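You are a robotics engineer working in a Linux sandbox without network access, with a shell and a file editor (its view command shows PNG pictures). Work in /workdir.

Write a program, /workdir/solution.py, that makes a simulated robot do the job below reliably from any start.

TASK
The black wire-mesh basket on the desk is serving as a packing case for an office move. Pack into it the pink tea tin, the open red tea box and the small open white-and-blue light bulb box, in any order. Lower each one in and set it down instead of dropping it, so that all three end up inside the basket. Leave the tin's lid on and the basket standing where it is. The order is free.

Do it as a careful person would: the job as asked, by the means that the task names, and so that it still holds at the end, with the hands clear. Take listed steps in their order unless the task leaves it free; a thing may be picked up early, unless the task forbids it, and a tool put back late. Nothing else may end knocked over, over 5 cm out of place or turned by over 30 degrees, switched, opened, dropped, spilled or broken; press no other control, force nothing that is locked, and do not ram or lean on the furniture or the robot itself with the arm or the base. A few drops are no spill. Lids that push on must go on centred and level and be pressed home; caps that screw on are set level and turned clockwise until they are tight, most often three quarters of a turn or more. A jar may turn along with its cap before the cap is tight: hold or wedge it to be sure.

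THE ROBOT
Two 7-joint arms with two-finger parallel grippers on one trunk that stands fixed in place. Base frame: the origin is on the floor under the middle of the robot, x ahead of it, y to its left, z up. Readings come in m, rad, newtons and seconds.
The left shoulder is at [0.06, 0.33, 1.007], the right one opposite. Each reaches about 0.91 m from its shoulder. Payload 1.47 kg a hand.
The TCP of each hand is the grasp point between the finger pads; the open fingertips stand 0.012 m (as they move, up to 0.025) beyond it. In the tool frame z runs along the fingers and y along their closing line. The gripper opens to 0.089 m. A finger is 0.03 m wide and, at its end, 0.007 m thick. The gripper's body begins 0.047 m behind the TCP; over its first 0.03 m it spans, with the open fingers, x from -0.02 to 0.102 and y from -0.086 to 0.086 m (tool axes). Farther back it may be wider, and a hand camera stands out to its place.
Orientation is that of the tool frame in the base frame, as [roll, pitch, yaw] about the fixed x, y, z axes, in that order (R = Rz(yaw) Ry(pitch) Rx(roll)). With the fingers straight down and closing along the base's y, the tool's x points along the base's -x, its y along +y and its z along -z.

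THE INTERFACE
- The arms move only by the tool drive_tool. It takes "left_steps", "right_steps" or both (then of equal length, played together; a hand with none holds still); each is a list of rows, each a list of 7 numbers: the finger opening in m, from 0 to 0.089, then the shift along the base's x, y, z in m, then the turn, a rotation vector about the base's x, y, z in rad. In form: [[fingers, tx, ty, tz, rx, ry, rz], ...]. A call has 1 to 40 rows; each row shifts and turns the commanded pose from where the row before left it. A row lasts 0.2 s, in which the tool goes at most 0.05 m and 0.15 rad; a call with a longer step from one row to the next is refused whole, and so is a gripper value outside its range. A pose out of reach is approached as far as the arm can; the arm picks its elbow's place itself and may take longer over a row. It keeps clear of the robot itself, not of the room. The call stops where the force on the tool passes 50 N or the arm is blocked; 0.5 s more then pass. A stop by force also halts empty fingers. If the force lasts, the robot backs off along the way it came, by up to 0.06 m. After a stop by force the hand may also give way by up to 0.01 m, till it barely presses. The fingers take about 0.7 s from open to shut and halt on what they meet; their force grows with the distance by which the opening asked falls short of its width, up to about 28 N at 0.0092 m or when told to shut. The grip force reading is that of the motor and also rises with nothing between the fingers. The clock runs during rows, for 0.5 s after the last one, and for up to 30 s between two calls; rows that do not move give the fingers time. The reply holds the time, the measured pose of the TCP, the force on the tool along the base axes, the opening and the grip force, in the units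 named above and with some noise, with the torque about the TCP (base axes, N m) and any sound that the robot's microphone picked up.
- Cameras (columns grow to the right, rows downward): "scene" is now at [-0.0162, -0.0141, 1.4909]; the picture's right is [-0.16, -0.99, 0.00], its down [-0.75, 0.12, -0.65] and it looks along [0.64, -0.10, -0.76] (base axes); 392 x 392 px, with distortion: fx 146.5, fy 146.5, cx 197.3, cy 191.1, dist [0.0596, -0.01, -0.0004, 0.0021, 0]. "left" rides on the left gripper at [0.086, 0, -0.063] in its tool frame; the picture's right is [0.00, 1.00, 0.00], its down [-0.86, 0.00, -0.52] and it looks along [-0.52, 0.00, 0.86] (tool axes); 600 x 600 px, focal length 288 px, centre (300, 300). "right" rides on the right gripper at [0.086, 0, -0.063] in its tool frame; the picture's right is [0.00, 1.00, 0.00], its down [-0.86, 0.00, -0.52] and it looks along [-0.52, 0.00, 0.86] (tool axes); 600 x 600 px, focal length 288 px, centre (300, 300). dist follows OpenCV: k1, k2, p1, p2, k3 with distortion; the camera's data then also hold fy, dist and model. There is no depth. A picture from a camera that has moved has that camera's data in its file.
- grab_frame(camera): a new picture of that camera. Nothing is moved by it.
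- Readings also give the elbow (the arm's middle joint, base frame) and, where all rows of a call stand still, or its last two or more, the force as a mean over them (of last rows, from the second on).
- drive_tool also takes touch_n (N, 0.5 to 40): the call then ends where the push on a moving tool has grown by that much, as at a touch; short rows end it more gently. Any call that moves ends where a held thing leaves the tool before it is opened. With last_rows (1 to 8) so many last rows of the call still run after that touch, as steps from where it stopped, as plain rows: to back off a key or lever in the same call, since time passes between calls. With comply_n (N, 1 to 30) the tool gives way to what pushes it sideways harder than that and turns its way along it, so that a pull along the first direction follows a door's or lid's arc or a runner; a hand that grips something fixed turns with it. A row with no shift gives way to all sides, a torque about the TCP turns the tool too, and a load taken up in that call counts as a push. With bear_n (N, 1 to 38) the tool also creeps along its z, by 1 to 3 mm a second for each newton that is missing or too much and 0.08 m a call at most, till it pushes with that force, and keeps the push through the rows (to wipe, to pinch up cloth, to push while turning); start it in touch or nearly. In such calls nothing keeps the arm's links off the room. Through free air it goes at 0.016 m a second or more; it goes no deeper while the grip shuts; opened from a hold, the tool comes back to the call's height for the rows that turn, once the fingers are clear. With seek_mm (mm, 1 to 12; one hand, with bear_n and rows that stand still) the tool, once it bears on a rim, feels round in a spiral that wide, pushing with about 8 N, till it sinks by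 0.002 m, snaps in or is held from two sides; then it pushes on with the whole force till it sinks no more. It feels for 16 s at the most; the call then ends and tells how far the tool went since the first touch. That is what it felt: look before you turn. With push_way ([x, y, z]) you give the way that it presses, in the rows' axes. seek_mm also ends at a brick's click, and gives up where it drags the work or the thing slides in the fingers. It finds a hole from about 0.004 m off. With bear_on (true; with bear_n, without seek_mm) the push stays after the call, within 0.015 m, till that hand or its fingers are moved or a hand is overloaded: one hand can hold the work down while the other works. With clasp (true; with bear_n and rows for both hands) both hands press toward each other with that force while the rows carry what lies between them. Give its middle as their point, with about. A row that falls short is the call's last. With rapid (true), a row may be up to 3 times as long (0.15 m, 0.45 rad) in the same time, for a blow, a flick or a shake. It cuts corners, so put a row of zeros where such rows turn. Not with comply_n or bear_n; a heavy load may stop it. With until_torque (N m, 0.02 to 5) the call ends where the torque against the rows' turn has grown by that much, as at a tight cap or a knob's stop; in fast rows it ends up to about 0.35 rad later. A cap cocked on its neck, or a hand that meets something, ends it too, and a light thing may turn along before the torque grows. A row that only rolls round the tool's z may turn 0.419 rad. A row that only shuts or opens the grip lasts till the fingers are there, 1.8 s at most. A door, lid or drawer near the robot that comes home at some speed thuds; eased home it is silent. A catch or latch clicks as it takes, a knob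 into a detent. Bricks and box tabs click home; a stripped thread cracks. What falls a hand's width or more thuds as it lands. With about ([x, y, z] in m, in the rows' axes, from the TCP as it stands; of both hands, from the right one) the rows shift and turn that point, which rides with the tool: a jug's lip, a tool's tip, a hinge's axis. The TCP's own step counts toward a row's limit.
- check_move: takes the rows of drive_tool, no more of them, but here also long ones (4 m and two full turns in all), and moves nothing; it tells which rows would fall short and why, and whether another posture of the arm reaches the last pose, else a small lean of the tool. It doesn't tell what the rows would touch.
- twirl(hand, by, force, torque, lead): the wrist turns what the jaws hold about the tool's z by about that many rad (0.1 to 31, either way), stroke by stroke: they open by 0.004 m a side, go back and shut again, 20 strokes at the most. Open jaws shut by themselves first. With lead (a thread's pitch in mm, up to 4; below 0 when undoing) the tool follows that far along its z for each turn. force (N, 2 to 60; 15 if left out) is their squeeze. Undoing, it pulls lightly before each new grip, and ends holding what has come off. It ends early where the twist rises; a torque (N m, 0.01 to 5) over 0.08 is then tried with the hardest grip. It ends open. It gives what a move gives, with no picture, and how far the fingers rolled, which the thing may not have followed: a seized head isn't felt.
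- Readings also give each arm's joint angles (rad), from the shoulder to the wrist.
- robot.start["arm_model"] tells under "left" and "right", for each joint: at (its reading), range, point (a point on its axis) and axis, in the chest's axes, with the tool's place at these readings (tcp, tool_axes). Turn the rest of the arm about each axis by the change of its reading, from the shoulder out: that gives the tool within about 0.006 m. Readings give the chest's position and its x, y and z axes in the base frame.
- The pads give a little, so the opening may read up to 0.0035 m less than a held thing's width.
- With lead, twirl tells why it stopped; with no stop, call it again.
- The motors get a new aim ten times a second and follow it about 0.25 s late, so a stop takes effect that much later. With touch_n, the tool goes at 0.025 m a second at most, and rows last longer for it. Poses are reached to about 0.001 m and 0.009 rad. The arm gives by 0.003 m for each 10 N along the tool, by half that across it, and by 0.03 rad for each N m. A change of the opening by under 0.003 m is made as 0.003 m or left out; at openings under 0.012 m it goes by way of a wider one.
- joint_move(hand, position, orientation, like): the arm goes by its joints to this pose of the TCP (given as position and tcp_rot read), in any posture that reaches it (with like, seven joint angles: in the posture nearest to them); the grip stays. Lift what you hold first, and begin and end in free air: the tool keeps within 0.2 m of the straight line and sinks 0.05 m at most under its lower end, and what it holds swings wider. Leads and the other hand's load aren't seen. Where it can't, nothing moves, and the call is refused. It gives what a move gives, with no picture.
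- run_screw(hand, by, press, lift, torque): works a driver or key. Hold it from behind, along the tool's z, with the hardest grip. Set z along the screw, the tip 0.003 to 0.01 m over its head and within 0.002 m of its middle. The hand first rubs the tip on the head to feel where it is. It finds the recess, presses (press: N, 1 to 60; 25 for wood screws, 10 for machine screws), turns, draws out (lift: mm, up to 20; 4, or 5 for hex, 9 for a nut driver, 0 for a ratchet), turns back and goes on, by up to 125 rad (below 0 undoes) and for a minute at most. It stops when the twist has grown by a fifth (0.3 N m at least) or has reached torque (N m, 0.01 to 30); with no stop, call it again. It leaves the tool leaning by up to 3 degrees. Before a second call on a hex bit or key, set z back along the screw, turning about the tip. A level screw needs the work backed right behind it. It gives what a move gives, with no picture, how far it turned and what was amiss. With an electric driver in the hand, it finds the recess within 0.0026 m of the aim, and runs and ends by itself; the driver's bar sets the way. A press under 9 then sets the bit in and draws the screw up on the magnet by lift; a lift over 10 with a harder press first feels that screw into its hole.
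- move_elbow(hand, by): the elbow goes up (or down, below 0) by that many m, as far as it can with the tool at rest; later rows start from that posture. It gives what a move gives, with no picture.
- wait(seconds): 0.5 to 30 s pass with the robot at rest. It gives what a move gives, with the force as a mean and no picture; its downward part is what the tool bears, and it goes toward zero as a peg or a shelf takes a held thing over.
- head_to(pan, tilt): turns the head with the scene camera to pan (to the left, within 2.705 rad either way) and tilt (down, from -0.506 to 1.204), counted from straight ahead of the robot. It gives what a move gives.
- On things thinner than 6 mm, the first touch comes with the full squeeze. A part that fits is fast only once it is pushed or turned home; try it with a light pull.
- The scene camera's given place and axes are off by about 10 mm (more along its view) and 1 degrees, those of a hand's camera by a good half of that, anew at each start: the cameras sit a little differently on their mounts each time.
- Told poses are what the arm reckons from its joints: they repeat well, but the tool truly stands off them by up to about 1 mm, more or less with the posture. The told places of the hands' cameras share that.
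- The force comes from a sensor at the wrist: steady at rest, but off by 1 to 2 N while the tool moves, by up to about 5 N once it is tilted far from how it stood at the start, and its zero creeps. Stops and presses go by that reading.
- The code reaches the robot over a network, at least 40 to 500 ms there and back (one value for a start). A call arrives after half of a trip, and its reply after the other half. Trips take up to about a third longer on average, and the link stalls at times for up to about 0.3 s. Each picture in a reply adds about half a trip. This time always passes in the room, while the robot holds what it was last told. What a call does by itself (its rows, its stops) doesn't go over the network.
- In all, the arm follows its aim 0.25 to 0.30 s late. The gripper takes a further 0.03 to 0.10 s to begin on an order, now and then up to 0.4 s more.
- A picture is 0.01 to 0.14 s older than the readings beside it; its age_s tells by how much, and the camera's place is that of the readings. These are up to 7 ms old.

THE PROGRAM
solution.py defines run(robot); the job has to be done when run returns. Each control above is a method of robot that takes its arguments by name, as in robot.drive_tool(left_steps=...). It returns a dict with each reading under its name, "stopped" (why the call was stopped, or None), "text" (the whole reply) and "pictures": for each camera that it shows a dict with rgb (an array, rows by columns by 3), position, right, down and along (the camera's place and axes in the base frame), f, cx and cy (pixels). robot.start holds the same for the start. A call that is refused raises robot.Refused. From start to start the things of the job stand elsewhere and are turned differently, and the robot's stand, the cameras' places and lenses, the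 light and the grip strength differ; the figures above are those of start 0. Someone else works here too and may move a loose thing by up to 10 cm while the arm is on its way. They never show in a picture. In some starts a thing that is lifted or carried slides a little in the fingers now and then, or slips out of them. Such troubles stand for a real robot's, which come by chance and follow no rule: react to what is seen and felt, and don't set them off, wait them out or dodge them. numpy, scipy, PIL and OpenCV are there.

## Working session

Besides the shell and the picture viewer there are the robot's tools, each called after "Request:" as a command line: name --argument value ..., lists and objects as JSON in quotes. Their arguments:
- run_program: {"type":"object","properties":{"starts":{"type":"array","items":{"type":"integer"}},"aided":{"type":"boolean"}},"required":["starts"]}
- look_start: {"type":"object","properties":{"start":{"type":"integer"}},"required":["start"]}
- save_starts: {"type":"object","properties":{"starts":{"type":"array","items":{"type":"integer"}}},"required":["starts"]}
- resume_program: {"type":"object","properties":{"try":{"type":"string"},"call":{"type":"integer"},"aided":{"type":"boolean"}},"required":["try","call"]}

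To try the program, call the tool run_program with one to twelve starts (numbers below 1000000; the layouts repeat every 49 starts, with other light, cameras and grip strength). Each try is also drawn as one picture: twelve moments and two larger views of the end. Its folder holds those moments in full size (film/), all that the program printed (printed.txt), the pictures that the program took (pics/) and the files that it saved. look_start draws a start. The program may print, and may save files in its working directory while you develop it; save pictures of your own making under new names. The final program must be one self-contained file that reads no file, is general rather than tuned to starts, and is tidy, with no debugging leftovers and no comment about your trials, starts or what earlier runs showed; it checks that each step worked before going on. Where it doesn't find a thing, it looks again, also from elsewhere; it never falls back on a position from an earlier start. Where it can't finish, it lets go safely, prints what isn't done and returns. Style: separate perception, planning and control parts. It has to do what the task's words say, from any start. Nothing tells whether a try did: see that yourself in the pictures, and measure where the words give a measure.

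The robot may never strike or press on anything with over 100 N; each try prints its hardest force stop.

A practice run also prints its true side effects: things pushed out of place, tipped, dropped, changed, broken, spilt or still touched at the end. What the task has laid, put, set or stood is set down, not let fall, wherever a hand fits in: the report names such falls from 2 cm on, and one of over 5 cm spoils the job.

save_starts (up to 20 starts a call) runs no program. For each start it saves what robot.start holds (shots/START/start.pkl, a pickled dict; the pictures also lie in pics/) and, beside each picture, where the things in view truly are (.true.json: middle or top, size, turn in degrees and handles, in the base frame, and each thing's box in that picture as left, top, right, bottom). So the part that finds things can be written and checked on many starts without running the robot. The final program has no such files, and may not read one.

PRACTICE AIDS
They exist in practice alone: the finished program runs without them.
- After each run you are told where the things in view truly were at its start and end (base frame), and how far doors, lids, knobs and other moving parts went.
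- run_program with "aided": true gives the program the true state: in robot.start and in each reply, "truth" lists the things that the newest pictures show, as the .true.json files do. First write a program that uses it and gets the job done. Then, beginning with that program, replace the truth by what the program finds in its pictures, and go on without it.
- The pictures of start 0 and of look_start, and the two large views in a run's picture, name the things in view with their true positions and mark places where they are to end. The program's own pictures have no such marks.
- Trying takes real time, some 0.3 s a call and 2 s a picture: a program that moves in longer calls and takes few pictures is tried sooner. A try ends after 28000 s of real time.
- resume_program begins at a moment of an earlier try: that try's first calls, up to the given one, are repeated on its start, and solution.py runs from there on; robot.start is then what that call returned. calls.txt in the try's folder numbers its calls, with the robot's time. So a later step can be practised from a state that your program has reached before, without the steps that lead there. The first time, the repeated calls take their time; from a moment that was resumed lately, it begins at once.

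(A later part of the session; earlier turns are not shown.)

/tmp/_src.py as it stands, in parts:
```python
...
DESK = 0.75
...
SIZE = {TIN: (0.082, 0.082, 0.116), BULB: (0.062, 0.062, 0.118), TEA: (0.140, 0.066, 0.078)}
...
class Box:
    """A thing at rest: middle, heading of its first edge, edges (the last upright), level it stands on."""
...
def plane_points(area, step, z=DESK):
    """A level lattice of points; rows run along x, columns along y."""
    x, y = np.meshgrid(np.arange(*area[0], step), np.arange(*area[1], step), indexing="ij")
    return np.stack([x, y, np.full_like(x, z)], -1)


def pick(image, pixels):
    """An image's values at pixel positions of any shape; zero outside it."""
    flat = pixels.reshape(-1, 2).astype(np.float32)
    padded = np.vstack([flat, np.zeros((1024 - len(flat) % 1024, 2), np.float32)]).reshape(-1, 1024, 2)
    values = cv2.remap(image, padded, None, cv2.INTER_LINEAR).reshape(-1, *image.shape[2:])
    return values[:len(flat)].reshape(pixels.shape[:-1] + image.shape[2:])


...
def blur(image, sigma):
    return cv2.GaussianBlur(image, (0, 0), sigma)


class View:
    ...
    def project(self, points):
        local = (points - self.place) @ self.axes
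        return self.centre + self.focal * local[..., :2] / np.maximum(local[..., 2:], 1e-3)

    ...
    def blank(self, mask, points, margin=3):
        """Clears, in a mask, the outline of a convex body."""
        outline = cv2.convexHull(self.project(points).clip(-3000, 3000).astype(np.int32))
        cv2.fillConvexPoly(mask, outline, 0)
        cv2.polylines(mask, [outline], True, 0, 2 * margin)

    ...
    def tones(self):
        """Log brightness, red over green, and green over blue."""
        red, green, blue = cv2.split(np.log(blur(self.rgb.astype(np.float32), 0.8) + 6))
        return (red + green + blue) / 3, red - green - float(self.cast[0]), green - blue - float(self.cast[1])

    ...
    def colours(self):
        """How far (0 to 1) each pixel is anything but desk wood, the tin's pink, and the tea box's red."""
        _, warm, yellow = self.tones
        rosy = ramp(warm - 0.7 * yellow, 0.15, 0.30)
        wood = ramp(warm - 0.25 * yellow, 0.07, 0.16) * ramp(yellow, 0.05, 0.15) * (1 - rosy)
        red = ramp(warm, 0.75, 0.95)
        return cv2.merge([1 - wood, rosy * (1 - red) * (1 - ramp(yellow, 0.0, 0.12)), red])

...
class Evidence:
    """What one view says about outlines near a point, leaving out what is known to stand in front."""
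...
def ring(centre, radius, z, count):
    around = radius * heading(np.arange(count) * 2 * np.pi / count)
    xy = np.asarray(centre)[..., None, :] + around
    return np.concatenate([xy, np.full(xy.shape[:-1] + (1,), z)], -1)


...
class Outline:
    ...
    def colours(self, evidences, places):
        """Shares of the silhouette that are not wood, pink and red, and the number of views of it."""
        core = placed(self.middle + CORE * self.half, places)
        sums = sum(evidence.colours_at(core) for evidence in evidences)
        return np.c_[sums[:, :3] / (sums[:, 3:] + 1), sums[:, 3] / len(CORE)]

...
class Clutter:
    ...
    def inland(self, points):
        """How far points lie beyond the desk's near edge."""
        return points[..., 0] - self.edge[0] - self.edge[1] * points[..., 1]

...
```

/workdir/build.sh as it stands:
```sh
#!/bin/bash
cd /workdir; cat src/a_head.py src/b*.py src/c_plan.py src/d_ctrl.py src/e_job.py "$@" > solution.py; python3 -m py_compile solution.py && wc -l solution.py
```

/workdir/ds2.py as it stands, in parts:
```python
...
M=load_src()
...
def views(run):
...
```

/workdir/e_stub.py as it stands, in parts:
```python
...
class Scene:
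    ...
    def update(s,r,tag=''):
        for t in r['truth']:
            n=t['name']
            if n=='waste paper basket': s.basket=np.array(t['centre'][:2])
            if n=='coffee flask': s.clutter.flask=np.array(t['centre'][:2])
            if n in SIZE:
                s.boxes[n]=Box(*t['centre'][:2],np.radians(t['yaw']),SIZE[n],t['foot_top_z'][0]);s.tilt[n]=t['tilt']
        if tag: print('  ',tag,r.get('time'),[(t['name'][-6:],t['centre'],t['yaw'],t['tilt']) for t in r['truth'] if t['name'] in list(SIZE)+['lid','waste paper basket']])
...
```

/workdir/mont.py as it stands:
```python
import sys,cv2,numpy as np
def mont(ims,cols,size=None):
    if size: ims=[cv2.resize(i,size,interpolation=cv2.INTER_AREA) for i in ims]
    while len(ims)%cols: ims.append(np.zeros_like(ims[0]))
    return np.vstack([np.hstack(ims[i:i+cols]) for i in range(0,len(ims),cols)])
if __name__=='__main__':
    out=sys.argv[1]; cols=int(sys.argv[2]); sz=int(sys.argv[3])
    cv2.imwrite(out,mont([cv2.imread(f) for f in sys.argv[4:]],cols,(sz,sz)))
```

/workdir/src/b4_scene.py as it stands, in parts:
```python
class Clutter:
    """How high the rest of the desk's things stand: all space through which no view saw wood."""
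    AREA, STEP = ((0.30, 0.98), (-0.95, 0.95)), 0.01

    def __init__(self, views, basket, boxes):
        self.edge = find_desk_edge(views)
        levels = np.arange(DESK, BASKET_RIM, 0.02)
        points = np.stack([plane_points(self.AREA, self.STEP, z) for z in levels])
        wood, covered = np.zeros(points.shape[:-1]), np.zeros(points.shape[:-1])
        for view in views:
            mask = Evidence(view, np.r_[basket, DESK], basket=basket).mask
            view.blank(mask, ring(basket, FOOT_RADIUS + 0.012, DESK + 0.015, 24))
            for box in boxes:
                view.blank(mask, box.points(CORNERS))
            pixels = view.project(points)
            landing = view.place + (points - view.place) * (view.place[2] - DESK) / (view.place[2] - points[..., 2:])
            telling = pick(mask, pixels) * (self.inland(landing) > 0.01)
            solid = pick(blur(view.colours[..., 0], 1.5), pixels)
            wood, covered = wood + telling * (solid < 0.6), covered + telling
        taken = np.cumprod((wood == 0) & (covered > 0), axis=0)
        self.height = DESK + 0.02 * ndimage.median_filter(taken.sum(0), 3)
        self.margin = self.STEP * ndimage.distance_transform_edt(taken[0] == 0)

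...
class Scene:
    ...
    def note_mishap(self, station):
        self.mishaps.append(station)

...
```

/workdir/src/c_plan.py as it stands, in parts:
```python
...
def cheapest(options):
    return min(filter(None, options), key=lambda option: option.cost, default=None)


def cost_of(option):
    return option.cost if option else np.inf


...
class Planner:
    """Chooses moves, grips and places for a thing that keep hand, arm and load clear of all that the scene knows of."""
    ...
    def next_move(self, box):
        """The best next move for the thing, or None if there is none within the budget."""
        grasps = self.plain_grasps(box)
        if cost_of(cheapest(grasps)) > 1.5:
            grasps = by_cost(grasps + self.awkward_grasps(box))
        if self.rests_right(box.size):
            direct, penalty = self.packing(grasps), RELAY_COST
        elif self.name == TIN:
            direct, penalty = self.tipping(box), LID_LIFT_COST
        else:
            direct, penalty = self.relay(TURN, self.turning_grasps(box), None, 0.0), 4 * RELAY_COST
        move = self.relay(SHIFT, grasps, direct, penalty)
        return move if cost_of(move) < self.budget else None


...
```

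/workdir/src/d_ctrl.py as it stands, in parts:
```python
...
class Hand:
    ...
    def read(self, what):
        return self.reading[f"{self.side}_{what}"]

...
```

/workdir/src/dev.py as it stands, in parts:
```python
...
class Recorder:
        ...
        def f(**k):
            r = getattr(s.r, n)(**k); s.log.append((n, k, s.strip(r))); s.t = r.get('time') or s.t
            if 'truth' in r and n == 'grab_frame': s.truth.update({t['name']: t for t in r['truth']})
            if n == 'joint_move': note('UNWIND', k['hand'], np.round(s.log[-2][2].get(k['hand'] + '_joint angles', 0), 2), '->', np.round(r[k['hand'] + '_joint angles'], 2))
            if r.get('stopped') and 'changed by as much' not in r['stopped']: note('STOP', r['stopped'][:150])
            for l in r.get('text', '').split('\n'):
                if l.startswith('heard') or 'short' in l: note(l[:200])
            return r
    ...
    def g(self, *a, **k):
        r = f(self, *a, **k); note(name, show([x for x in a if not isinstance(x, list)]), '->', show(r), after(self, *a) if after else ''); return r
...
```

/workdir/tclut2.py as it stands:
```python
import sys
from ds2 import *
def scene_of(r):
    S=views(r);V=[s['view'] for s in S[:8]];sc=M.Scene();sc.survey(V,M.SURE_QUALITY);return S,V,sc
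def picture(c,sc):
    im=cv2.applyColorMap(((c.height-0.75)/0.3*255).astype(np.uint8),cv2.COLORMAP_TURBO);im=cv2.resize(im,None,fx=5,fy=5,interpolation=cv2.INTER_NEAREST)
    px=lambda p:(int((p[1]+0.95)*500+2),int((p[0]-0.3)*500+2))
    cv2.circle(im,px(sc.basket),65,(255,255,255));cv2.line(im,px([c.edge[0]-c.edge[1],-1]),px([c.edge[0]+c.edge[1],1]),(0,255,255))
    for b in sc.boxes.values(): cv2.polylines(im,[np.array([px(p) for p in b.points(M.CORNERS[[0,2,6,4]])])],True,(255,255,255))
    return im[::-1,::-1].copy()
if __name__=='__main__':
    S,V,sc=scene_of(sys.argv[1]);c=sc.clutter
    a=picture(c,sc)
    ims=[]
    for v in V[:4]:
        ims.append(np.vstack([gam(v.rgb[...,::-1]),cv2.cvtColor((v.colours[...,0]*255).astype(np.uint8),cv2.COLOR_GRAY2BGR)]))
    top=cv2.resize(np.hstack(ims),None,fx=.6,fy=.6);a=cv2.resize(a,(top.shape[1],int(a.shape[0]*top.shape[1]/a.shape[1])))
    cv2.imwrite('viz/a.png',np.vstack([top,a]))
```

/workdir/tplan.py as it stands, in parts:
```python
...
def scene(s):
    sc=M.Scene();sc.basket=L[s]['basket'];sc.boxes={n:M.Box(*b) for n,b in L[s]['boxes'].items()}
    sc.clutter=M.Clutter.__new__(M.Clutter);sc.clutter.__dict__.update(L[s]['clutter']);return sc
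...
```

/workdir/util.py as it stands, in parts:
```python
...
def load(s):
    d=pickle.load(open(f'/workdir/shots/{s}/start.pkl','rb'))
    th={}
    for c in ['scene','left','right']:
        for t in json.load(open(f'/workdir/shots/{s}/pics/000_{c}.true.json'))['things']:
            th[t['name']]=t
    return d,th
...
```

View /workdir/viz/a.png

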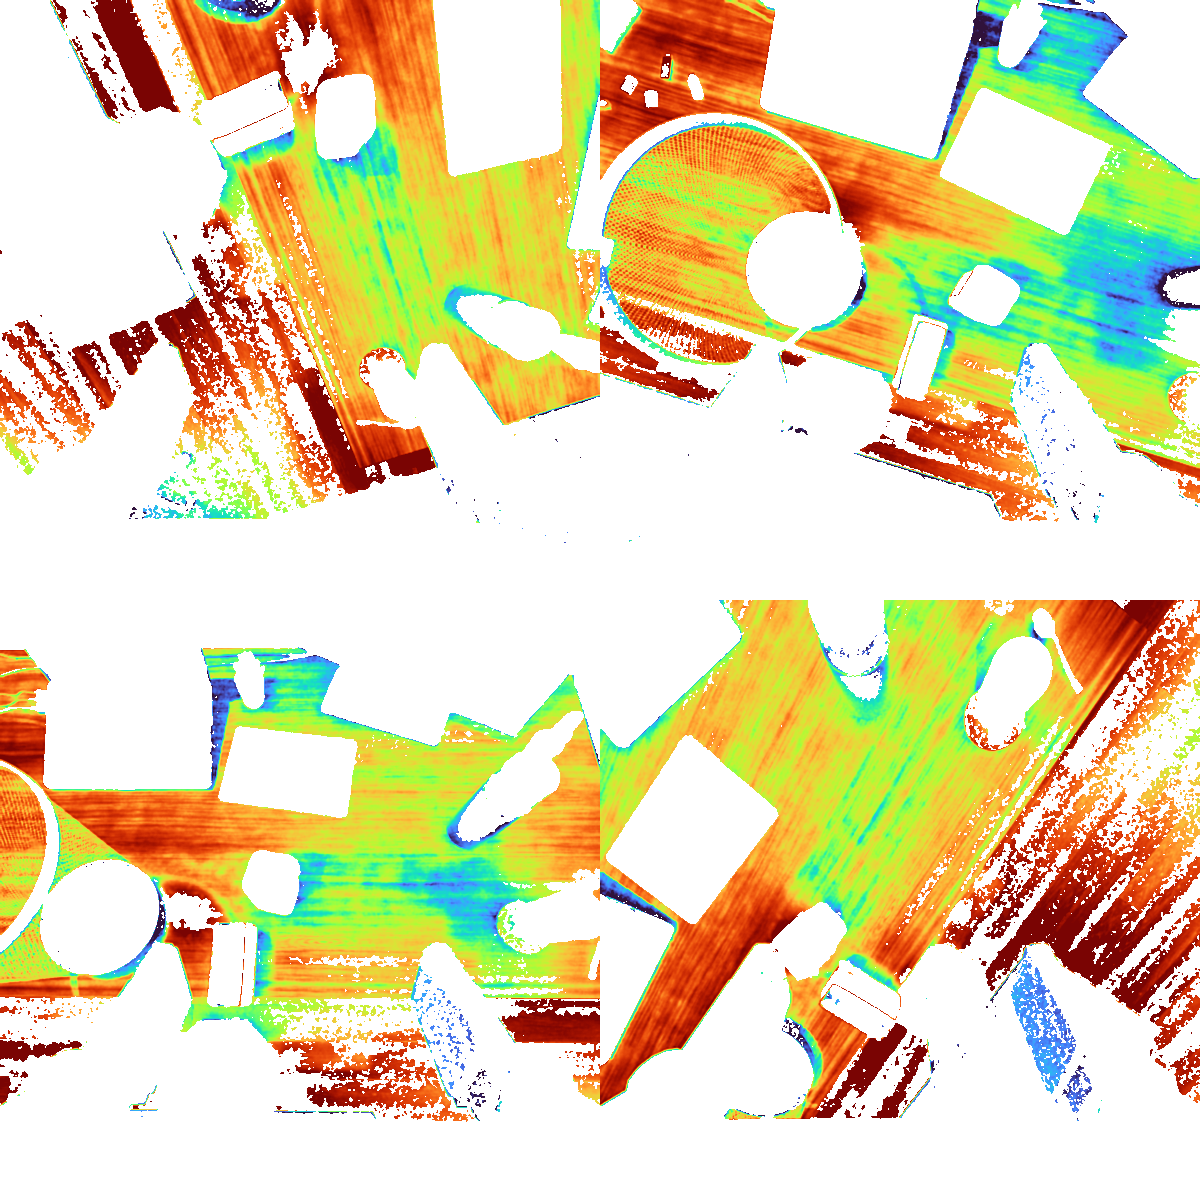

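```bash
cd /workdir && cat par.sh; nproc; cat > tclut3.py <<'E'
import sys,pickle
from tclut2 import *
from scipy import ndimage
from multiprocessing import Pool
def volumes(r):
    S,V,sc=scene_of(r);c=sc.clutter;basket=sc.basket
    T={}
    for s in S[:8]:T.update(s['truth'])
    levels=np.arange(M.DESK,M.BASKET_RIM,0.02)
    points=np.stack([M.plane_points(c.AREA,c.STEP,z) for z in levels]);out=[]
    for view in V:
        mask=M.Evidence(view,np.r_[basket,M.DESK],basket=basket).mask
        view.blank(mask,M.ring(basket,M.FOOT_RADIUS+0.012,M.DESK+0.015,24))
        for box in sc.boxes.values(): view.blank(mask,box.points(M.CORNERS))
        px=view.project(points)
        landing=view.place+(points-view.place)*(view.place[2]-M.DESK)/(view.place[2]-points[...,2:])
        telling=M.pick(mask,px)*(c.inland(landing)>0.01)
        solid=M.pick(M.blur(view.colours[...,0],1.5),px);b=M.pick(M.blur(view.tones[0],1.5),px)
        out.append((telling.astype(bool),solid.astype(np.float16),b.astype(np.float16)))
    return r,out,{k:(v['centre'],v.get('size')) for k,v in T.items()},c.edge
if __name__=='__main__':
    rs=[f.split('/')[1] for f in sorted(glob.glob('runs/02[789]_*/log.pkl'))]
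    for r in rs: views(r)
    with Pool(4) as p: pickle.dump(p.map(volumes,rs),open('/tmp/vol.pkl','wb'))
E
time python3 tclut3.py
```

```text
#!/bin/bash
export OMP_NUM_THREADS=1 OPENBLAS_NUM_THREADS=1
python3 "$1" 0 "${@:2}" > /tmp/f0 2>&1 & (sleep 1; python3 "$1" 1 "${@:2}" > /tmp/f1 2>&1); wait; cat /tmp/f0 /tmp/f1
2
real	6m8.530s
user	9m57.819s
sys	0m18.044s
```

```bash
cd /workdir && cat > tclut4.py <<'E'
import pickle,numpy as np,cv2
from scipy import ndimage
from mont import mont
D=pickle.load(open('/tmp/vol.pkl','rb'))
X,Y=np.meshgrid(np.arange(0.3,0.98,0.01),np.arange(-0.95,0.95,0.01),indexing='ij')
def height(out,dark=None,dil=0,base=None):
    wood=0;cov=0
    for t,s,b in out:
        w=t&(s<0.6)
        if dark:
            med=np.median(b[0][w[0]].astype(float));w=w&(b>med-dark)
        wood=wood+w;cov=cov+t
    taken=(wood==0)&(cov>0)
    if base:
        taken[:base]=ndimage.maximum_filter(taken[:base],(1,5,5))&taken[base:base+1]|taken[:base]
    h=ndimage.median_filter(np.cumprod(taken,0).sum(0),3)
    if dil: h=ndimage.grey_dilation(h,size=(dil,dil))
    return 0.75+0.02*h
V={'now':{},'dark.5':dict(dark=.5),'dark.35':dict(dark=.35),'dil3':dict(dil=3),'dil5':dict(dil=5),'base3':dict(base=3),'d.5+3':dict(dark=.5,dil=3),'d.35+3':dict(dark=.35,dil=3)}
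for name,kw in V.items():
    cov={'coffee flask':[],'mug':[]};ph=[]
    for r,out,T,edge in D:
        h=height(out,**kw)
        for n,rad in (('coffee flask',0.04),('mug',0.038)):
            if n in T and abs(T[n][0][1])<0.8:
                c,s=T[n];m=np.hypot(X-c[0],Y-c[1])<rad
                if m.any(): cov[n].append((h[m]>c[2]+s[2]/2-0.04).mean())
        near=np.min([np.hypot(X-T[n][0][0],Y-T[n][0][1]) for n in ('tea tin','tea box','light bulb box') if n in T],0)<0.13
        ph.append((h[near]>0.78).mean())
    print(name.ljust(8),{k:np.round(np.percentile(v,[10,50]),2).tolist() for k,v in cov.items()},len(cov['coffee flask']),'near items raised',np.round(np.percentile(ph,[50,90,100]),3))
E
python3 tclut4.py
```

```text
Traceback (most recent call last):
  File "/workdir/tclut4.py", line 30, in <module>
    print(name.ljust(8),{k:np.round(np.percentile(v,[10,50]),2).tolist() for k,v in cov.items()},len(cov['coffee flask']),'near items raised',np.round(np.percentile(ph,[50,90,100]),3))
                                    ~~~~~~~~~~~~~^^^^^^^^^^^
IndexError: index -1 is out of bounds for axis 0 with size 0
```

```bash
cd /workdir && python3 - <<'E'
import pickle,glob,numpy as np,collections
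D=pickle.load(open('/tmp/vol.pkl','rb'))
TT={}
for r,out,T,edge in D:
    L=pickle.load(open(f'runs/{r}/log.pkl','rb'));A={}
    for n,k,x in L:
        for t in x.get('truth',[]): A.setdefault(t['name'],(t['centre'],t.get('size')))
    TT[r]=A
pickle.dump(TT,open('/tmp/tt.pkl','wb'))
c=collections.defaultdict(list)
for r,A in TT.items():
    for n,(ce,s) in A.items():
        if s and len(s)==3 and s[2]>0.05 and ce[2]>0.75: c[n].append(ce)
for n,v in c.items(): v=np.array(v);print(n,len(v),v.min(0),v.max(0))
E
```

```text
tea tin 36 [ 0.479 -0.547  0.806] [0.7   0.023 0.806]
waste paper basket 36 [ 0.504 -0.21   0.895] [0.688 0.353 0.895]
tea box 36 [ 0.425 -0.584  0.789] [ 0.673 -0.025  0.789]
light bulb box 36 [0.407 0.004 0.809] [0.665 0.581 0.809]
usb stick 33 [0.806 0.32  0.754] [0.906 0.487 0.754]
coffee flask 32 [ 0.7   -0.72   0.837] [ 0.8   -0.62   0.837]
camera 16 [0.746 0.693 0.795] [0.846 0.794 0.795]
mug 29 [ 0.5   -0.8    0.803] [ 0.6   -0.7    0.803]
potted cactus 9 [ 0.871 -0.831  0.811] [ 0.971 -0.781  0.811]
potted succulent 2 [ 1.092 -0.265  0.803] [ 1.092 -0.215  0.803]
```

```bash
cd /workdir && sed -i "s/^D=pickle.load(open('\/tmp\/vol.pkl','rb'))/D=pickle.load(open('\/tmp\/vol.pkl','rb'));TT=pickle.load(open('\/tmp\/tt.pkl','rb'));D=[(r,o,TT[r],e) for r,o,T,e in D]/; s/abs(T\[n\]\[0\]\[1\])<0.8/abs(T[n][0][1])<0.81/" tclut4.py && python3 tclut4.py
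```

```text
now      {'coffee flask': [0.0, 0.21], 'mug': [0.6, 0.64]} 32 near items raised [0.    0.002 0.009]
dark.5   {'coffee flask': [0.6, 0.81], 'mug': [0.62, 0.69]} 32 near items raised [0.032 0.054 0.065]
dark.35  {'coffee flask': [0.89, 0.95], 'mug': [0.64, 0.69]} 32 near items raised [0.056 0.082 0.09 ]
dil3     {'coffee flask': [0.07, 0.52], 'mug': [0.82, 0.87]} 32 near items raised [0.    0.013 0.019]
dil5     {'coffee flask': [0.23, 0.8], 'mug': [1.0, 1.0]} 32 near items raised [0.    0.026 0.034]
base3    {'coffee flask': [0.34, 0.64], 'mug': [0.97, 1.0]} 32 near items raised [0.    0.013 0.025]
d.5+3    {'coffee flask': [0.85, 1.0], 'mug': [0.84, 0.89]} 32 near items raised [0.081 0.118 0.147]
d.35+3   {'coffee flask': [1.0, 1.0], 'mug': [0.87, 0.89]} 32 near items raised [0.125 0.174 0.196]
```

```bash
cd /workdir && python3 - <<'E'
s=open('tclut4.py').read()
s=s.replace("def height(out,dark=None,dil=0,base=None):","def height(out,dark=None,dil=0,base=None,mute=False,least=1,q=None):")
s=s.replace("w=w&(b>med-dark)\n","d=w&(b<med-dark);w=w&~d;t=t&~d if mute else t\n")
s=s.replace("(cov>0)","(cov>=least)")
a=s.index("V={");b=s.index("\n",a)
s=s[:a]+"V={'now':{},'m.5':dict(dark=.5,mute=1),'m.35':dict(dark=.35,mute=1),'m.25':dict(dark=.25,mute=1),'m.35 2':dict(dark=.35,mute=1,least=2),'m.25 2':dict(dark=.25,mute=1,least=2),'m.35+3':dict(dark=.35,mute=1,dil=3),'m.5+3':dict(dark=.5,mute=1,dil=3),'m.35 2+3':dict(dark=.35,mute=1,dil=3,least=2)}"+s[b:]
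s=s.replace("cov={'coffee flask':[],'mug':[]};ph=[]","cov={'coffee flask':[],'mug':[]};ph=[];p0=[]").replace("        ph.append(","        p0.append((h[near]>0.76).mean());ph.append(").replace("[50,90,100]),3))","[50,90,100]),3),'any',np.round(np.percentile(p0,[50,90,100]),3))")
open('tclut4.py','w').write(s)
E
python3 tclut4.py
```

```text
now      {'coffee flask': [0.0, 0.21], 'mug': [0.6, 0.64]} 32 near items raised [0.    0.002 0.009] any [0.    0.005 0.012]
m.5      {'coffee flask': [0.56, 0.65], 'mug': [0.62, 0.69]} 32 near items raised [0.    0.004 0.009] any [0.    0.008 0.012]
m.35     {'coffee flask': [0.58, 0.68], 'mug': [0.64, 0.69]} 32 near items raised [0.    0.005 0.013] any [0.    0.008 0.015]
m.25     {'coffee flask': [0.58, 0.68], 'mug': [0.66, 0.71]} 32 near items raised [0.    0.006 0.013] any [0.002 0.009 0.022]
m.35 2   {'coffee flask': [0.47, 0.49], 'mug': [0.64, 0.69]} 32 near items raised [0.    0.002 0.012] any [0.    0.005 0.012]
m.25 2   {'coffee flask': [0.47, 0.49], 'mug': [0.66, 0.71]} 32 near items raised [0.    0.002 0.012] any [0.    0.005 0.012]
m.35+3   {'coffee flask': [0.87, 0.98], 'mug': [0.87, 0.89]} 32 near items raised [0.    0.015 0.025] any [0.006 0.021 0.047]
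m.5+3    {'coffee flask': [0.85, 0.96], 'mug': [0.84, 0.89]} 32 near items raised [0.    0.014 0.022] any [0.002 0.021 0.036]
m.35 2+3 {'coffee flask': [0.72, 0.74], 'mug': [0.87, 0.89]} 32 near items raised [0.    0.01  0.022] any [0.    0.016 0.022]
```

```bash
cd /workdir && python3 - <<'E'
def sub(f,a,b):
    s=open(f).read(); assert s.count(a)==1,(f,a,s.count(a)); open(f,'w').write(s.replace(a,b))
sub('src/b4_scene.py','''    """How high the rest of the desk's things stand: all space through which no view saw wood."""''',
'''    """How high the rest of the desk's things stand: all space through which no view saw wood.
    Dim wood tells nothing, as it may be a reflection on something glossy."""''')
sub('src/b4_scene.py','''        wood, covered = np.zeros(points.shape[:-1]), np.zeros(points.shape[:-1])
''','''        clear, covered = np.zeros((2, *points.shape[:-1]), bool)
''')
sub('src/b4_scene.py','''            telling = pick(mask, pixels) * (self.inland(landing) > 0.01)
            solid = pick(blur(view.colours[..., 0], 1.5), pixels)
            wood, covered = wood + telling * (solid < 0.6), covered + telling
        taken = np.cumprod((wood == 0) & (covered > 0), axis=0)
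        self.height = DESK + 0.02 * ndimage.median_filter(taken.sum(0), 3)
''','''            telling = (pick(mask, pixels) > 0) & (self.inland(landing) > 0.01)
            solid, brightness = (pick(blur(layer, 1.5), pixels) for layer in (view.colours[..., 0], view.tones[0]))
            wood = telling & (solid < 0.6)
            clear |= wood & (brightness > np.median(brightness[0][wood[0]]) - 0.4)
            covered |= telling & ~wood
        taken = np.cumprod(covered & ~clear, axis=0)
        self.height = DESK + 0.02 * ndimage.maximum_filter(ndimage.median_filter(taken.sum(0), 3), 3)
''')
sub('src/c_plan.py','''        if cost_of(cheapest(grasps)) > 1.5:
''','''        if cost_of(cheapest(grasps)) > 1.5 or self.scene.mishaps:
''')
E
cat > tc5.py <<'E'
from tclut2 import *
import time
S,V,sc=scene_of('029_start521')
cv2.imwrite('viz/a.png',picture(sc.clutter,sc))
sc.boxes[M.BULB]=M.Box(0.519,0.045,1.53,M.SIZE[M.BULB],0.755)
sc.boxes[M.TIN]=M.Box(0.603,-0.665,np.radians(99),(0.116,0.082,0.082))
for i in range(8):
    t=time.time();m=M.Planner(sc,M.TIN).next_move(sc.boxes[M.TIN]);g=m.grasp
    print(m.kind,round(m.cost,1),np.round(g.pose,3),g.grip.depth,g.grip.ahead,round(g.cost,1),round(time.time()-t,1));sc.note_mishap(g)
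E
python3 tc5.py
```

```text
pack 4.1 [ 0.603 -0.665  0.8   -1.414  0.   ] 0.032 0.0 3.7 0.4
pack 4.3 [ 0.603 -0.665  0.8    1.728  0.   ] 0.032 0.0 3.9 0.4
pack 4.4 [ 0.603 -0.665  0.8   -1.414  0.25 ] 0.032 0.0 4.0 0.3
pack 4.6 [ 0.601 -0.65   0.817 -1.414  0.   ] 0.015 -0.015 4.1 0.6
pack 4.6 [ 0.603 -0.665  0.8    1.728  0.25 ] 0.032 0.0 4.2 0.6
pack 4.9 [ 0.605 -0.68   0.817  1.728  0.   ] 0.015 -0.015 4.5 0.6
pack 5.1 [ 0.601 -0.65   0.817 -1.414  0.25 ] 0.015 -0.015 4.3 0.6
pack 5.6 [ 0.605 -0.68   0.817  1.728  0.25 ] 0.015 -0.015 4.8 0.6
```

View /workdir/viz/a.png

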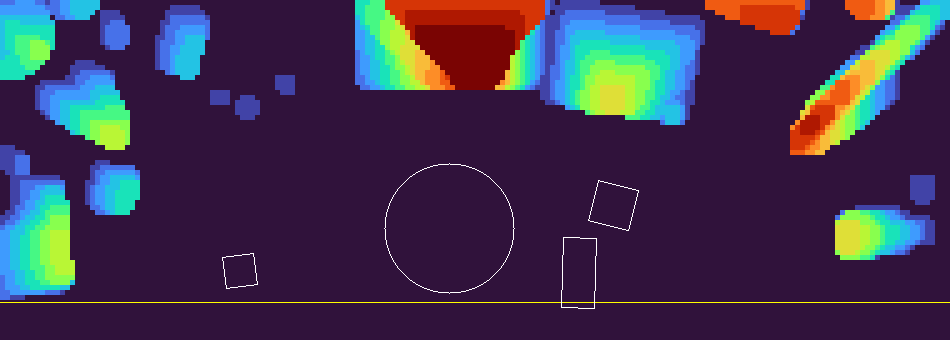

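```bash
cd /workdir && ./build.sh src/dev.py
```

```text
1597 solution.py
```

Request:
run_program --starts '[526,527,528,529,539,540,541,546,548,554,567,570]' --aided true

```text
start 526: the program ran to its end; ended at 399 s after 167 calls; force stops 0; side effects: none; picture: runs/030_start526/film.png
truly, at the start (base frame, m): tea tin middle [0.669, -0.136, 0.806], turned -10.0 degrees; waste paper basket middle [0.648, 0.075, 0.895], turned 170.0 degrees; tea box middle [0.522, -0.264, 0.789], turned 169.0 degrees; light bulb box middle [0.486, 0.384, 0.809], turned 94.0 degrees
truly, at the end (base frame, m): tea tin middle [0.651, 0.08, 0.912], turned -90.0 degrees; waste paper basket middle [0.648, 0.075, 0.895], turned 170.0 degrees; tea box middle [0.651, 0.082, 0.99], turned -179.0 degrees; light bulb box middle [0.65, 0.079, 0.813], turned -179.0 degrees
truly, parts that move: camera card door turns from 0 (shut) to 110 (open) degrees: 0 at the start, 0 to 0 on the way, 0 at the end; shutter button slides from 0 (shut) to 2 (open) mm: -0 at the start, -0 to -0 on the way, -0 at the end; camera view key slides from 0 (shut) to 1 (open) mm: -0 at the start, -0 to -0 on the way, -0 at the end; camera thumb wheel turns from 0 (shut) to 360 (open) degrees: -0 at the start, -0 to -0 on the way, -0 at the end; touchpad slides from 0 (shut) to 1 (open) mm: -0 at the start, -0 to -0 on the way, -0 at the end; alt key slides from 0 (shut) to 1 (open) mm: -0 at the start, -0 to -0 on the way, -0 at the end; menu key slides from 0 (shut) to 1 (open) mm: -0 at the start, -0 to -0 on the way, -0 at the end; function key slides from 0 (shut) to 1 (open) mm: -0 at the start, -0 to -0 on the way, -0 at the end
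Looking again: the tea box slipped out of the fingers.
Looking again: the tea box slipped out of the fingers.
Looking again: the tea box slipped out of the fingers.

start 527: the program ran to its end; ended at 245 s after 108 calls; force stops 0; side effects: none; picture: runs/030_start527/film.png
truly, at the start (base frame, m): tea tin middle [0.511, -0.396, 0.806], turned -21.0 degrees; waste paper basket middle [0.55, 0.099, 0.895], turned -155.0 degrees; tea box middle [0.493, -0.216, 0.789], turned 146.0 degrees; light bulb box middle [0.56, 0.331, 0.809], turned -22.0 degrees
truly, at the end (base frame, m): tea tin middle [0.551, 0.089, 0.912], turned -83.0 degrees; waste paper basket middle [0.55, 0.099, 0.895], turned -155.0 degrees; tea box middle [0.55, 0.089, 0.99], turned -90.0 degrees; light bulb box middle [0.551, 0.1, 0.813], turned 90.0 degrees
truly, parts that move: camera card door turns from 0 (shut) to 110 (open) degrees: 0 at the start, 0 to 0 on the way, 0 at the end; shutter button slides from 0 (shut) to 2 (open) mm: -0 at the start, -0 to -0 on the way, -0 at the end; camera view key slides from 0 (shut) to 1 (open) mm: -0 at the start, -0 to -0 on the way, -0 at the end; camera thumb wheel turns from 0 (shut) to 360 (open) degrees: -0 at the start, -0 to -0 on the way, -0 at the end; touchpad slides from 0 (shut) to 1 (open) mm: -0 at the start, -0 to -0 on the way, -0 at the end; function key slides from 0 (shut) to 1 (open) mm: -0 at the start, -0 to -0 on the way, -0 at the end; menu key slides from 0 (shut) to 1 (open) mm: -0 at the start, -0 to -0 on the way, -0 at the end; control key slides from 0 (shut) to 1 (open) mm: -0 at the start, -0 to -0 on the way, -0 at the end
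Looking again: the tea box is not where it was.

start 528: the program ran to its end; ended at 222 s after 94 calls; force stops 0; side effects: none; picture: runs/030_start528/film.png
truly, at the start (base frame, m): tea tin middle [0.539, -0.416, 0.806], turned 138.0 degrees; waste paper basket middle [0.586, 0.018, 0.895], turned 98.0 degrees; tea box middle [0.68, -0.219, 0.789], turned 158.0 degrees; light bulb box middle [0.544, 0.227, 0.809], turned -94.0 degrees
truly, at the end (base frame, m): tea tin middle [0.586, 0.019, 0.912], turned 90.0 degrees; waste paper basket middle [0.586, 0.018, 0.895], turned 98.0 degrees; tea box middle [0.589, 0.017, 0.988], turned -89.0 degrees; light bulb box middle [0.586, 0.017, 0.813], turned -180.0 degrees
truly, parts that move: touchpad slides from 0 (shut) to 1 (open) mm: -0 at the start, -0 to -0 on the way, -0 at the end; menu mouse button slides from 0 (shut) to 1 (open) mm: -0 at the start, -0 to -0 on the way, -0 at the end; scroll wheel turns from 0 (shut) to 360 (open) degrees: -0 at the start, -0 to -0 on the way, -0 at the end; main mouse button slides from 0 (shut) to 1 (open) mm: -0 at the start, -0 to -0 on the way, -0 at the end

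start 529: the program ran to its end; ended at 316 s after 131 calls; force stops 0; side effects: none; picture: runs/030_start529/film.png
truly, at the start (base frame, m): tea tin middle [0.626, -0.485, 0.806], turned -13.0 degrees; waste paper basket middle [0.59, -0.217, 0.895], turned 83.0 degrees; tea box middle [0.519, -0.495, 0.789], turned -100.0 degrees; light bulb box middle [0.534, 0.207, 0.809], turned -65.0 degrees
truly, at the end (base frame, m): tea tin middle [0.592, -0.219, 0.909], turned 180.0 degrees; waste paper basket middle [0.59, -0.217, 0.895], turned 83.0 degrees; tea box middle [0.54, -0.215, 0.972], turned 89.0 degrees; light bulb box middle [0.591, -0.217, 0.813], turned -179.0 degrees
truly, parts that move: touchpad slides from 0 (shut) to 1 (open) mm: -0 at the start, -0 to -0 on the way, -0 at the end; main mouse button slides from 0 (shut) to 1 (open) mm: -0 at the start, -0 to -0 on the way, -0 at the end; menu mouse button slides from 0 (shut) to 1 (open) mm: -0 at the start, -0 to -0 on the way, -0 at the end; scroll wheel turns from 0 (shut) to 360 (open) degrees: -0 at the start, -0 to -0 on the way, -0 at the end; right arrow key slides from 0 (shut) to 1 (open) mm: -0 at the start, -0 to -0 on the way, -0 at the end; down arrow key slides from 0 (shut) to 1 (open) mm: -0 at the start, -0 to -0 on the way, -0 at the end; end key slides from 0 (shut) to 1 (open) mm: -0 at the start, -0 to -0 on the way, -0 at the end; night mode button slides from 0 (shut) to 1 (open) mm: -0 at the start, -0 to -0 on the way, -0 at the end
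Looking again: the tea box slipped out of the fingers.

start 539: the program ran to its end; ended at 280 s after 127 calls; force stops 0; side effects: none; picture: runs/030_start539/film.png
truly, at the start (base frame, m): tea tin middle [0.581, -0.492, 0.806], turned -144.0 degrees; waste paper basket middle [0.534, -0.084, 0.895], turned 32.0 degrees; tea box middle [0.425, -0.493, 0.789], turned -155.0 degrees; light bulb box middle [0.468, 0.305, 0.809], turned 107.0 degrees
truly, at the end (base frame, m): tea tin middle [0.541, -0.077, 0.912], turned 131.0 degrees; waste paper basket middle [0.534, -0.084, 0.895], turned 32.0 degrees; tea box middle [0.54, -0.071, 0.99], turned 120.0 degrees; light bulb box middle [0.544, -0.078, 0.813], turned -60.0 degrees
truly, parts that move: touchpad slides from 0 (shut) to 1 (open) mm: -0 at the start, -0 to -0 on the way, -0 at the end; main mouse button slides from 0 (shut) to 1 (open) mm: -0 at the start, -0 to -0 on the way, -0 at the end; scroll wheel turns from 0 (shut) to 360 (open) degrees: -0 at the start, -0 to -0 on the way, -0 at the end; menu mouse button slides from 0 (shut) to 1 (open) mm: -0 at the start, -0 to -0 on the way, -0 at the end; space bar slides from 0 (shut) to 1 (open) mm: -0 at the start, -0 to -0 on the way, -0 at the end; down arrow key slides from 0 (shut) to 1 (open) mm: -0 at the start, -0 to -0 on the way, -0 at the end; second control key slides from 0 (shut) to 1 (open) mm: -0 at the start, -0 to -0 on the way, -0 at the end; second alt key slides from 0 (shut) to 1 (open) mm: -0 at the start, -0 to -0 on the way, -0 at the end
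Looking again: the tea box slipped out of the fingers.
Looking again: the tea box slipped out of the fingers.

start 540: the program ran to its end; ended at 317 s after 133 calls; force stops 0; side effects: none; picture: runs/030_start540/film.png
truly, at the start (base frame, m): tea tin middle [0.687, -0.078, 0.806], turned -39.0 degrees; waste paper basket middle [0.553, 0.233, 0.895], turned 122.0 degrees; tea box middle [0.542, -0.279, 0.789], turned 69.0 degrees; light bulb box middle [0.514, 0.538, 0.809], turned -66.0 degrees
truly, at the end (base frame, m): tea tin middle [0.553, 0.236, 0.912], turned 6.0 degrees; waste paper basket middle [0.553, 0.233, 0.895], turned 123.0 degrees; tea box middle [0.553, 0.239, 0.988], turned -89.0 degrees; light bulb box middle [0.554, 0.232, 0.813], turned 1.0 degrees; lid middle [0.502, 0.236, 0.912], turned 6.0 degrees
truly, parts that move: shutter button slides from 0 (shut) to 2 (open) mm: -0 at the start, -0 to -0 on the way, -0 at the end; camera view key slides from 0 (shut) to 1 (open) mm: -0 at the start, -0 to -0 on the way, -0 at the end; camera card door turns from 0 (shut) to 110 (open) degrees: 0 at the start, 0 to 0 on the way, 0 at the end; camera thumb wheel turns from 0 (shut) to 360 (open) degrees: -0 at the start, -0 to -0 on the way, -0 at the end; camera erase key slides from 0 (shut) to 1 (open) mm: -0 at the start, -0 to -0 on the way, -0 at the end; top pedestal drawer slides from 0 (shut) to 455 (open) mm: 0 at the start, 0 to 0 on the way, 0 at the end; control key slides from 0 (shut) to 1 (open) mm: -0 at the start, -0 to -0 on the way, -0 at the end; touchpad slides from 0 (shut) to 1 (open) mm: -0 at the start, -0 to -0 on the way, -0 at the end
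Looking again: the tea tin slipped out of the fingers.

start 541: the program ran to its end; ended at 209 s after 94 calls; force stops 0; side effects: none; picture: runs/030_start541/film.png
truly, at the start (base frame, m): tea tin middle [0.694, -0.38, 0.806], turned -117.0 degrees; waste paper basket middle [0.642, -0.129, 0.895], turned 82.0 degrees; tea box middle [0.553, -0.465, 0.789], turned -96.0 degrees; light bulb box middle [0.552, 0.118, 0.809], turned -41.0 degrees
truly, at the end (base frame, m): tea tin middle [0.642, -0.129, 0.909], turned -111.0 degrees; waste paper basket middle [0.642, -0.129, 0.895], turned 82.0 degrees; tea box middle [0.642, -0.127, 0.987], turned 180.0 degrees; light bulb box middle [0.643, -0.129, 0.813], turned -89.0 degrees
truly, parts that move: touchpad slides from 0 (shut) to 1 (open) mm: -0 at the start, -0 to -0 on the way, -0 at the end; main mouse button slides from 0 (shut) to 1 (open) mm: -0 at the start, -0 to -0 on the way, -0 at the end; menu mouse button slides from 0 (shut) to 1 (open) mm: -0 at the start, -0 to -0 on the way, -0 at the end; space bar slides from 0 (shut) to 1 (open) mm: -0 at the start, -0 to -0 on the way, -0 at the end; monitor screen turns from 0 (shut) to 20 (open) degrees: -0.1 at the start, -0.1 to -0.1 on the way, -0.1 at the end; scroll wheel turns from 0 (shut) to 360 (open) degrees: -0 at the start, -0 to -0 on the way, -0 at the end

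start 546: the program ran to its end; ended at 333 s after 149 calls; force stops 0; side effects: none; picture: runs/030_start546/film.png
truly, at the start (base frame, m): tea tin middle [0.644, -0.253, 0.806], turned -37.0 degrees; waste paper basket middle [0.597, 0.169, 0.895], turned 179.0 degrees; tea box middle [0.484, -0.371, 0.789], turned 14.0 degrees; light bulb box middle [0.496, 0.542, 0.809], turned -21.0 degrees
truly, at the end (base frame, m): tea tin middle [0.601, 0.171, 0.909], turned 166.0 degrees; waste paper basket middle [0.597, 0.169, 0.895], turned 179.0 degrees; tea box middle [0.602, 0.172, 0.987], turned -91.0 degrees; light bulb box middle [0.601, 0.169, 0.813], turned 0.0 degrees
truly, parts that move: camera view key slides from 0 (shut) to 1 (open) mm: -0 at the start, -0 to -0 on the way, -0 at the end; shutter button slides from 0 (shut) to 2 (open) mm: -0 at the start, -0 to -0 on the way, -0 at the end; camera card door turns from 0 (shut) to 110 (open) degrees: 0 at the start, 0 to 0 on the way, 0 at the end; camera thumb wheel turns from 0 (shut) to 360 (open) degrees: -0 at the start, -0 to -0 on the way, -0 at the end; camera erase key slides from 0 (shut) to 1 (open) mm: -0 at the start, -0 to -0 on the way, -0 at the end; top pedestal drawer slides from 0 (shut) to 455 (open) mm: 0 at the start, 0 to 0 on the way, 0 at the end; touchpad slides from 0 (shut) to 1 (open) mm: -0 at the start, -0 to -0 on the way, -0 at the end; control key slides from 0 (shut) to 1 (open) mm: -0 at the start, -0 to -0 on the way, -0 at the end
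Looking again: the light bulb box is not where it was.
Looking again: the tea box slipped out of the fingers.

start 548: the program ran to its end; ended at 218 s after 94 calls; force stops 0; side effects: none; picture: runs/030_start548/film.png
truly, at the start (base frame, m): tea tin middle [0.662, -0.269, 0.806], turned -103.0 degrees; waste paper basket middle [0.537, 0.032, 0.895], turned 89.0 degrees; tea box middle [0.488, -0.38, 0.789], turned 50.0 degrees; light bulb box middle [0.554, 0.413, 0.809], turned -27.0 degrees
truly, at the end (base frame, m): tea tin middle [0.536, 0.03, 0.912], turned -178.0 degrees; waste paper basket middle [0.537, 0.032, 0.895], turned 89.0 degrees; tea box middle [0.538, 0.03, 0.988], turned 88.0 degrees; light bulb box middle [0.54, 0.031, 0.813], turned -1.0 degrees
truly, parts that move: camera card door turns from 0 (shut) to 110 (open) degrees: 0 at the start, 0 to 0 on the way, 0 at the end; camera thumb wheel turns from 0 (shut) to 360 (open) degrees: -0 at the start, -0 to -0 on the way, -0 at the end; touchpad slides from 0 (shut) to 1 (open) mm: -0 at the start, -0 to -0 on the way, -0 at the end; left arrow key slides from 0 (shut) to 1 (open) mm: -0 at the start, -0 to -0 on the way, -0 at the end; down arrow key slides from 0 (shut) to 1 (open) mm: -0 at the start, -0 to -0 on the way, -0 at the end; second control key slides from 0 (shut) to 1 (open) mm: -0 at the start, -0 to -0 on the way, -0 at the end; second alt key slides from 0 (shut) to 1 (open) mm: -0 at the start, -0 to -0 on the way, -0 at the end; right arrow key slides from 0 (shut) to 1 (open) mm: -0 at the start, -0 to -0 on the way, -0 at the end

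start 554: the program ran to its end; ended at 268 s after 115 calls; force stops 0; side effects: none; picture: runs/030_start554/film.png
truly, at the start (base frame, m): tea tin middle [0.7, -0.458, 0.806], turned -159.0 degrees; waste paper basket middle [0.596, -0.137, 0.895], turned 23.0 degrees; tea box middle [0.526, -0.437, 0.789], turned 1.0 degrees; light bulb box middle [0.665, 0.216, 0.809], turned -152.0 degrees
truly, at the end (base frame, m): tea tin middle [0.598, -0.138, 0.912], turned -1.0 degrees; waste paper basket middle [0.596, -0.137, 0.895], turned 23.0 degrees; tea box middle [0.598, -0.138, 0.988], turned -1.0 degrees; light bulb box middle [0.597, -0.137, 0.813], turned 90.0 degrees
truly, parts that move: touchpad slides from 0 (shut) to 1 (open) mm: -0 at the start, -0 to -0 on the way, -0 at the end; space bar slides from 0 (shut) to 1 (open) mm: -0 at the start, -0 to -0 on the way, -0 at the end; right arrow key slides from 0 (shut) to 1 (open) mm: -0 at the start, -0 to -0 on the way, -0 at the end; main mouse button slides from 0 (shut) to 1 (open) mm: -0 at the start, -0 to -0 on the way, -0 at the end; down arrow key slides from 0 (shut) to 1 (open) mm: -0 at the start, -0 to -0 on the way, -0 at the end; scroll wheel turns from 0 (shut) to 360 (open) degrees: -0 at the start, -0 to -0 on the way, -0 at the end; left arrow key slides from 0 (shut) to 1 (open) mm: -0 at the start, -0 to -0 on the way, -0 at the end; menu mouse button slides from 0 (shut) to 1 (open) mm: -0 at the start, -0 to -0 on the way, -0 at the end

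start 567: the program ran to its end; ended at 245 s after 110 calls; force stops 0; side effects: none; picture: runs/030_start567/film.png
truly, at the start (base frame, m): tea tin middle [0.635, -0.424, 0.806], turned 153.0 degrees; waste paper basket middle [0.567, 0.018, 0.895], turned 93.0 degrees; tea box middle [0.467, -0.359, 0.789], turned 56.0 degrees; light bulb box middle [0.456, 0.3, 0.809], turned 116.0 degrees
truly, at the end (base frame, m): tea tin middle [0.569, 0.019, 0.912], turned 91.0 degrees; waste paper basket middle [0.567, 0.018, 0.895], turned 93.0 degrees; tea box middle [0.568, 0.02, 0.99], turned 1.0 degrees; light bulb box middle [0.569, 0.018, 0.813], turned -180.0 degrees
truly, parts that move: touchpad slides from 0 (shut) to 1 (open) mm: -0 at the start, -0 to -0 on the way, -0 at the end; left arrow key slides from 0 (shut) to 1 (open) mm: -0 at the start, -0 to -0 on the way, -0 at the end; down arrow key slides from 0 (shut) to 1 (open) mm: -0 at the start, -0 to -0 on the way, -0 at the end; right arrow key slides from 0 (shut) to 1 (open) mm: -0 at the start, -0 to -0 on the way, -0 at the end; second control key slides from 0 (shut) to 1 (open) mm: -0 at the start, -0 to -0 on the way, -0 at the end; second alt key slides from 0 (shut) to 1 (open) mm: -0 at the start, -0 to -0 on the way, -0 at the end; home key slides from 0 (shut) to 1 (open) mm: -0 at the start, -0 to -0 on the way, -0 at the end; up arrow key slides from 0 (shut) to 1 (open) mm: -0 at the start, -0 to -0 on the way, -0 at the end
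Looking again: the tea box slipped out of the fingers.

start 570: the program ran to its end; ended at 301 s after 139 calls; force stops 0; side effects: none; picture: runs/030_start570/film.png
truly, at the start (base frame, m): tea tin middle [0.564, -0.279, 0.806], turned -105.0 degrees; waste paper basket middle [0.517, 0.047, 0.895], turned -166.0 degrees; tea box middle [0.429, -0.211, 0.789], turned -1.0 degrees; light bulb box middle [0.435, 0.466, 0.809], turned 5.0 degrees; lid middle [0.564, -0.279, 0.857], turned -105.0 degrees
truly, at the end (base frame, m): tea tin middle [0.521, 0.047, 0.912], turned -110.0 degrees; waste paper basket middle [0.517, 0.047, 0.895], turned -166.0 degrees; tea box middle [0.522, 0.046, 0.99], turned 88.0 degrees; light bulb box middle [0.52, 0.048, 0.813], turned 90.0 degrees
truly, parts that move: camera card door turns from 0 (shut) to 110 (open) degrees: 0 at the start, 0 to 0 on the way, 0 at the end; shutter button slides from 0 (shut) to 2 (open) mm: -0 at the start, -0 to -0 on the way, -0 at the end; camera thumb wheel turns from 0 (shut) to 360 (open) degrees: -0 at the start, -0 to -0 on the way, -0 at the end; camera erase key slides from 0 (shut) to 1 (open) mm: -0 at the start, -0 to -0 on the way, -0 at the end; top pedestal drawer slides from 0 (shut) to 455 (open) mm: 0 at the start, 0 to 0 on the way, 0 at the end; touchpad slides from 0 (shut) to 1 (open) mm: -0 at the start, -0 to -0 on the way, -0 at the end; space bar slides from 0 (shut) to 1 (open) mm: -0 at the start, -0 to -0 on the way, -0 at the end; second alt key slides from 0 (shut) to 1 (open) mm: -0 at the start, -0 to -0 on the way, -0 at the end
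Looking again: the tea box is not where it was.
Looking again: the tea box slipped out of the fingers.
Looking again: the tea box slipped out of the fingers.
```

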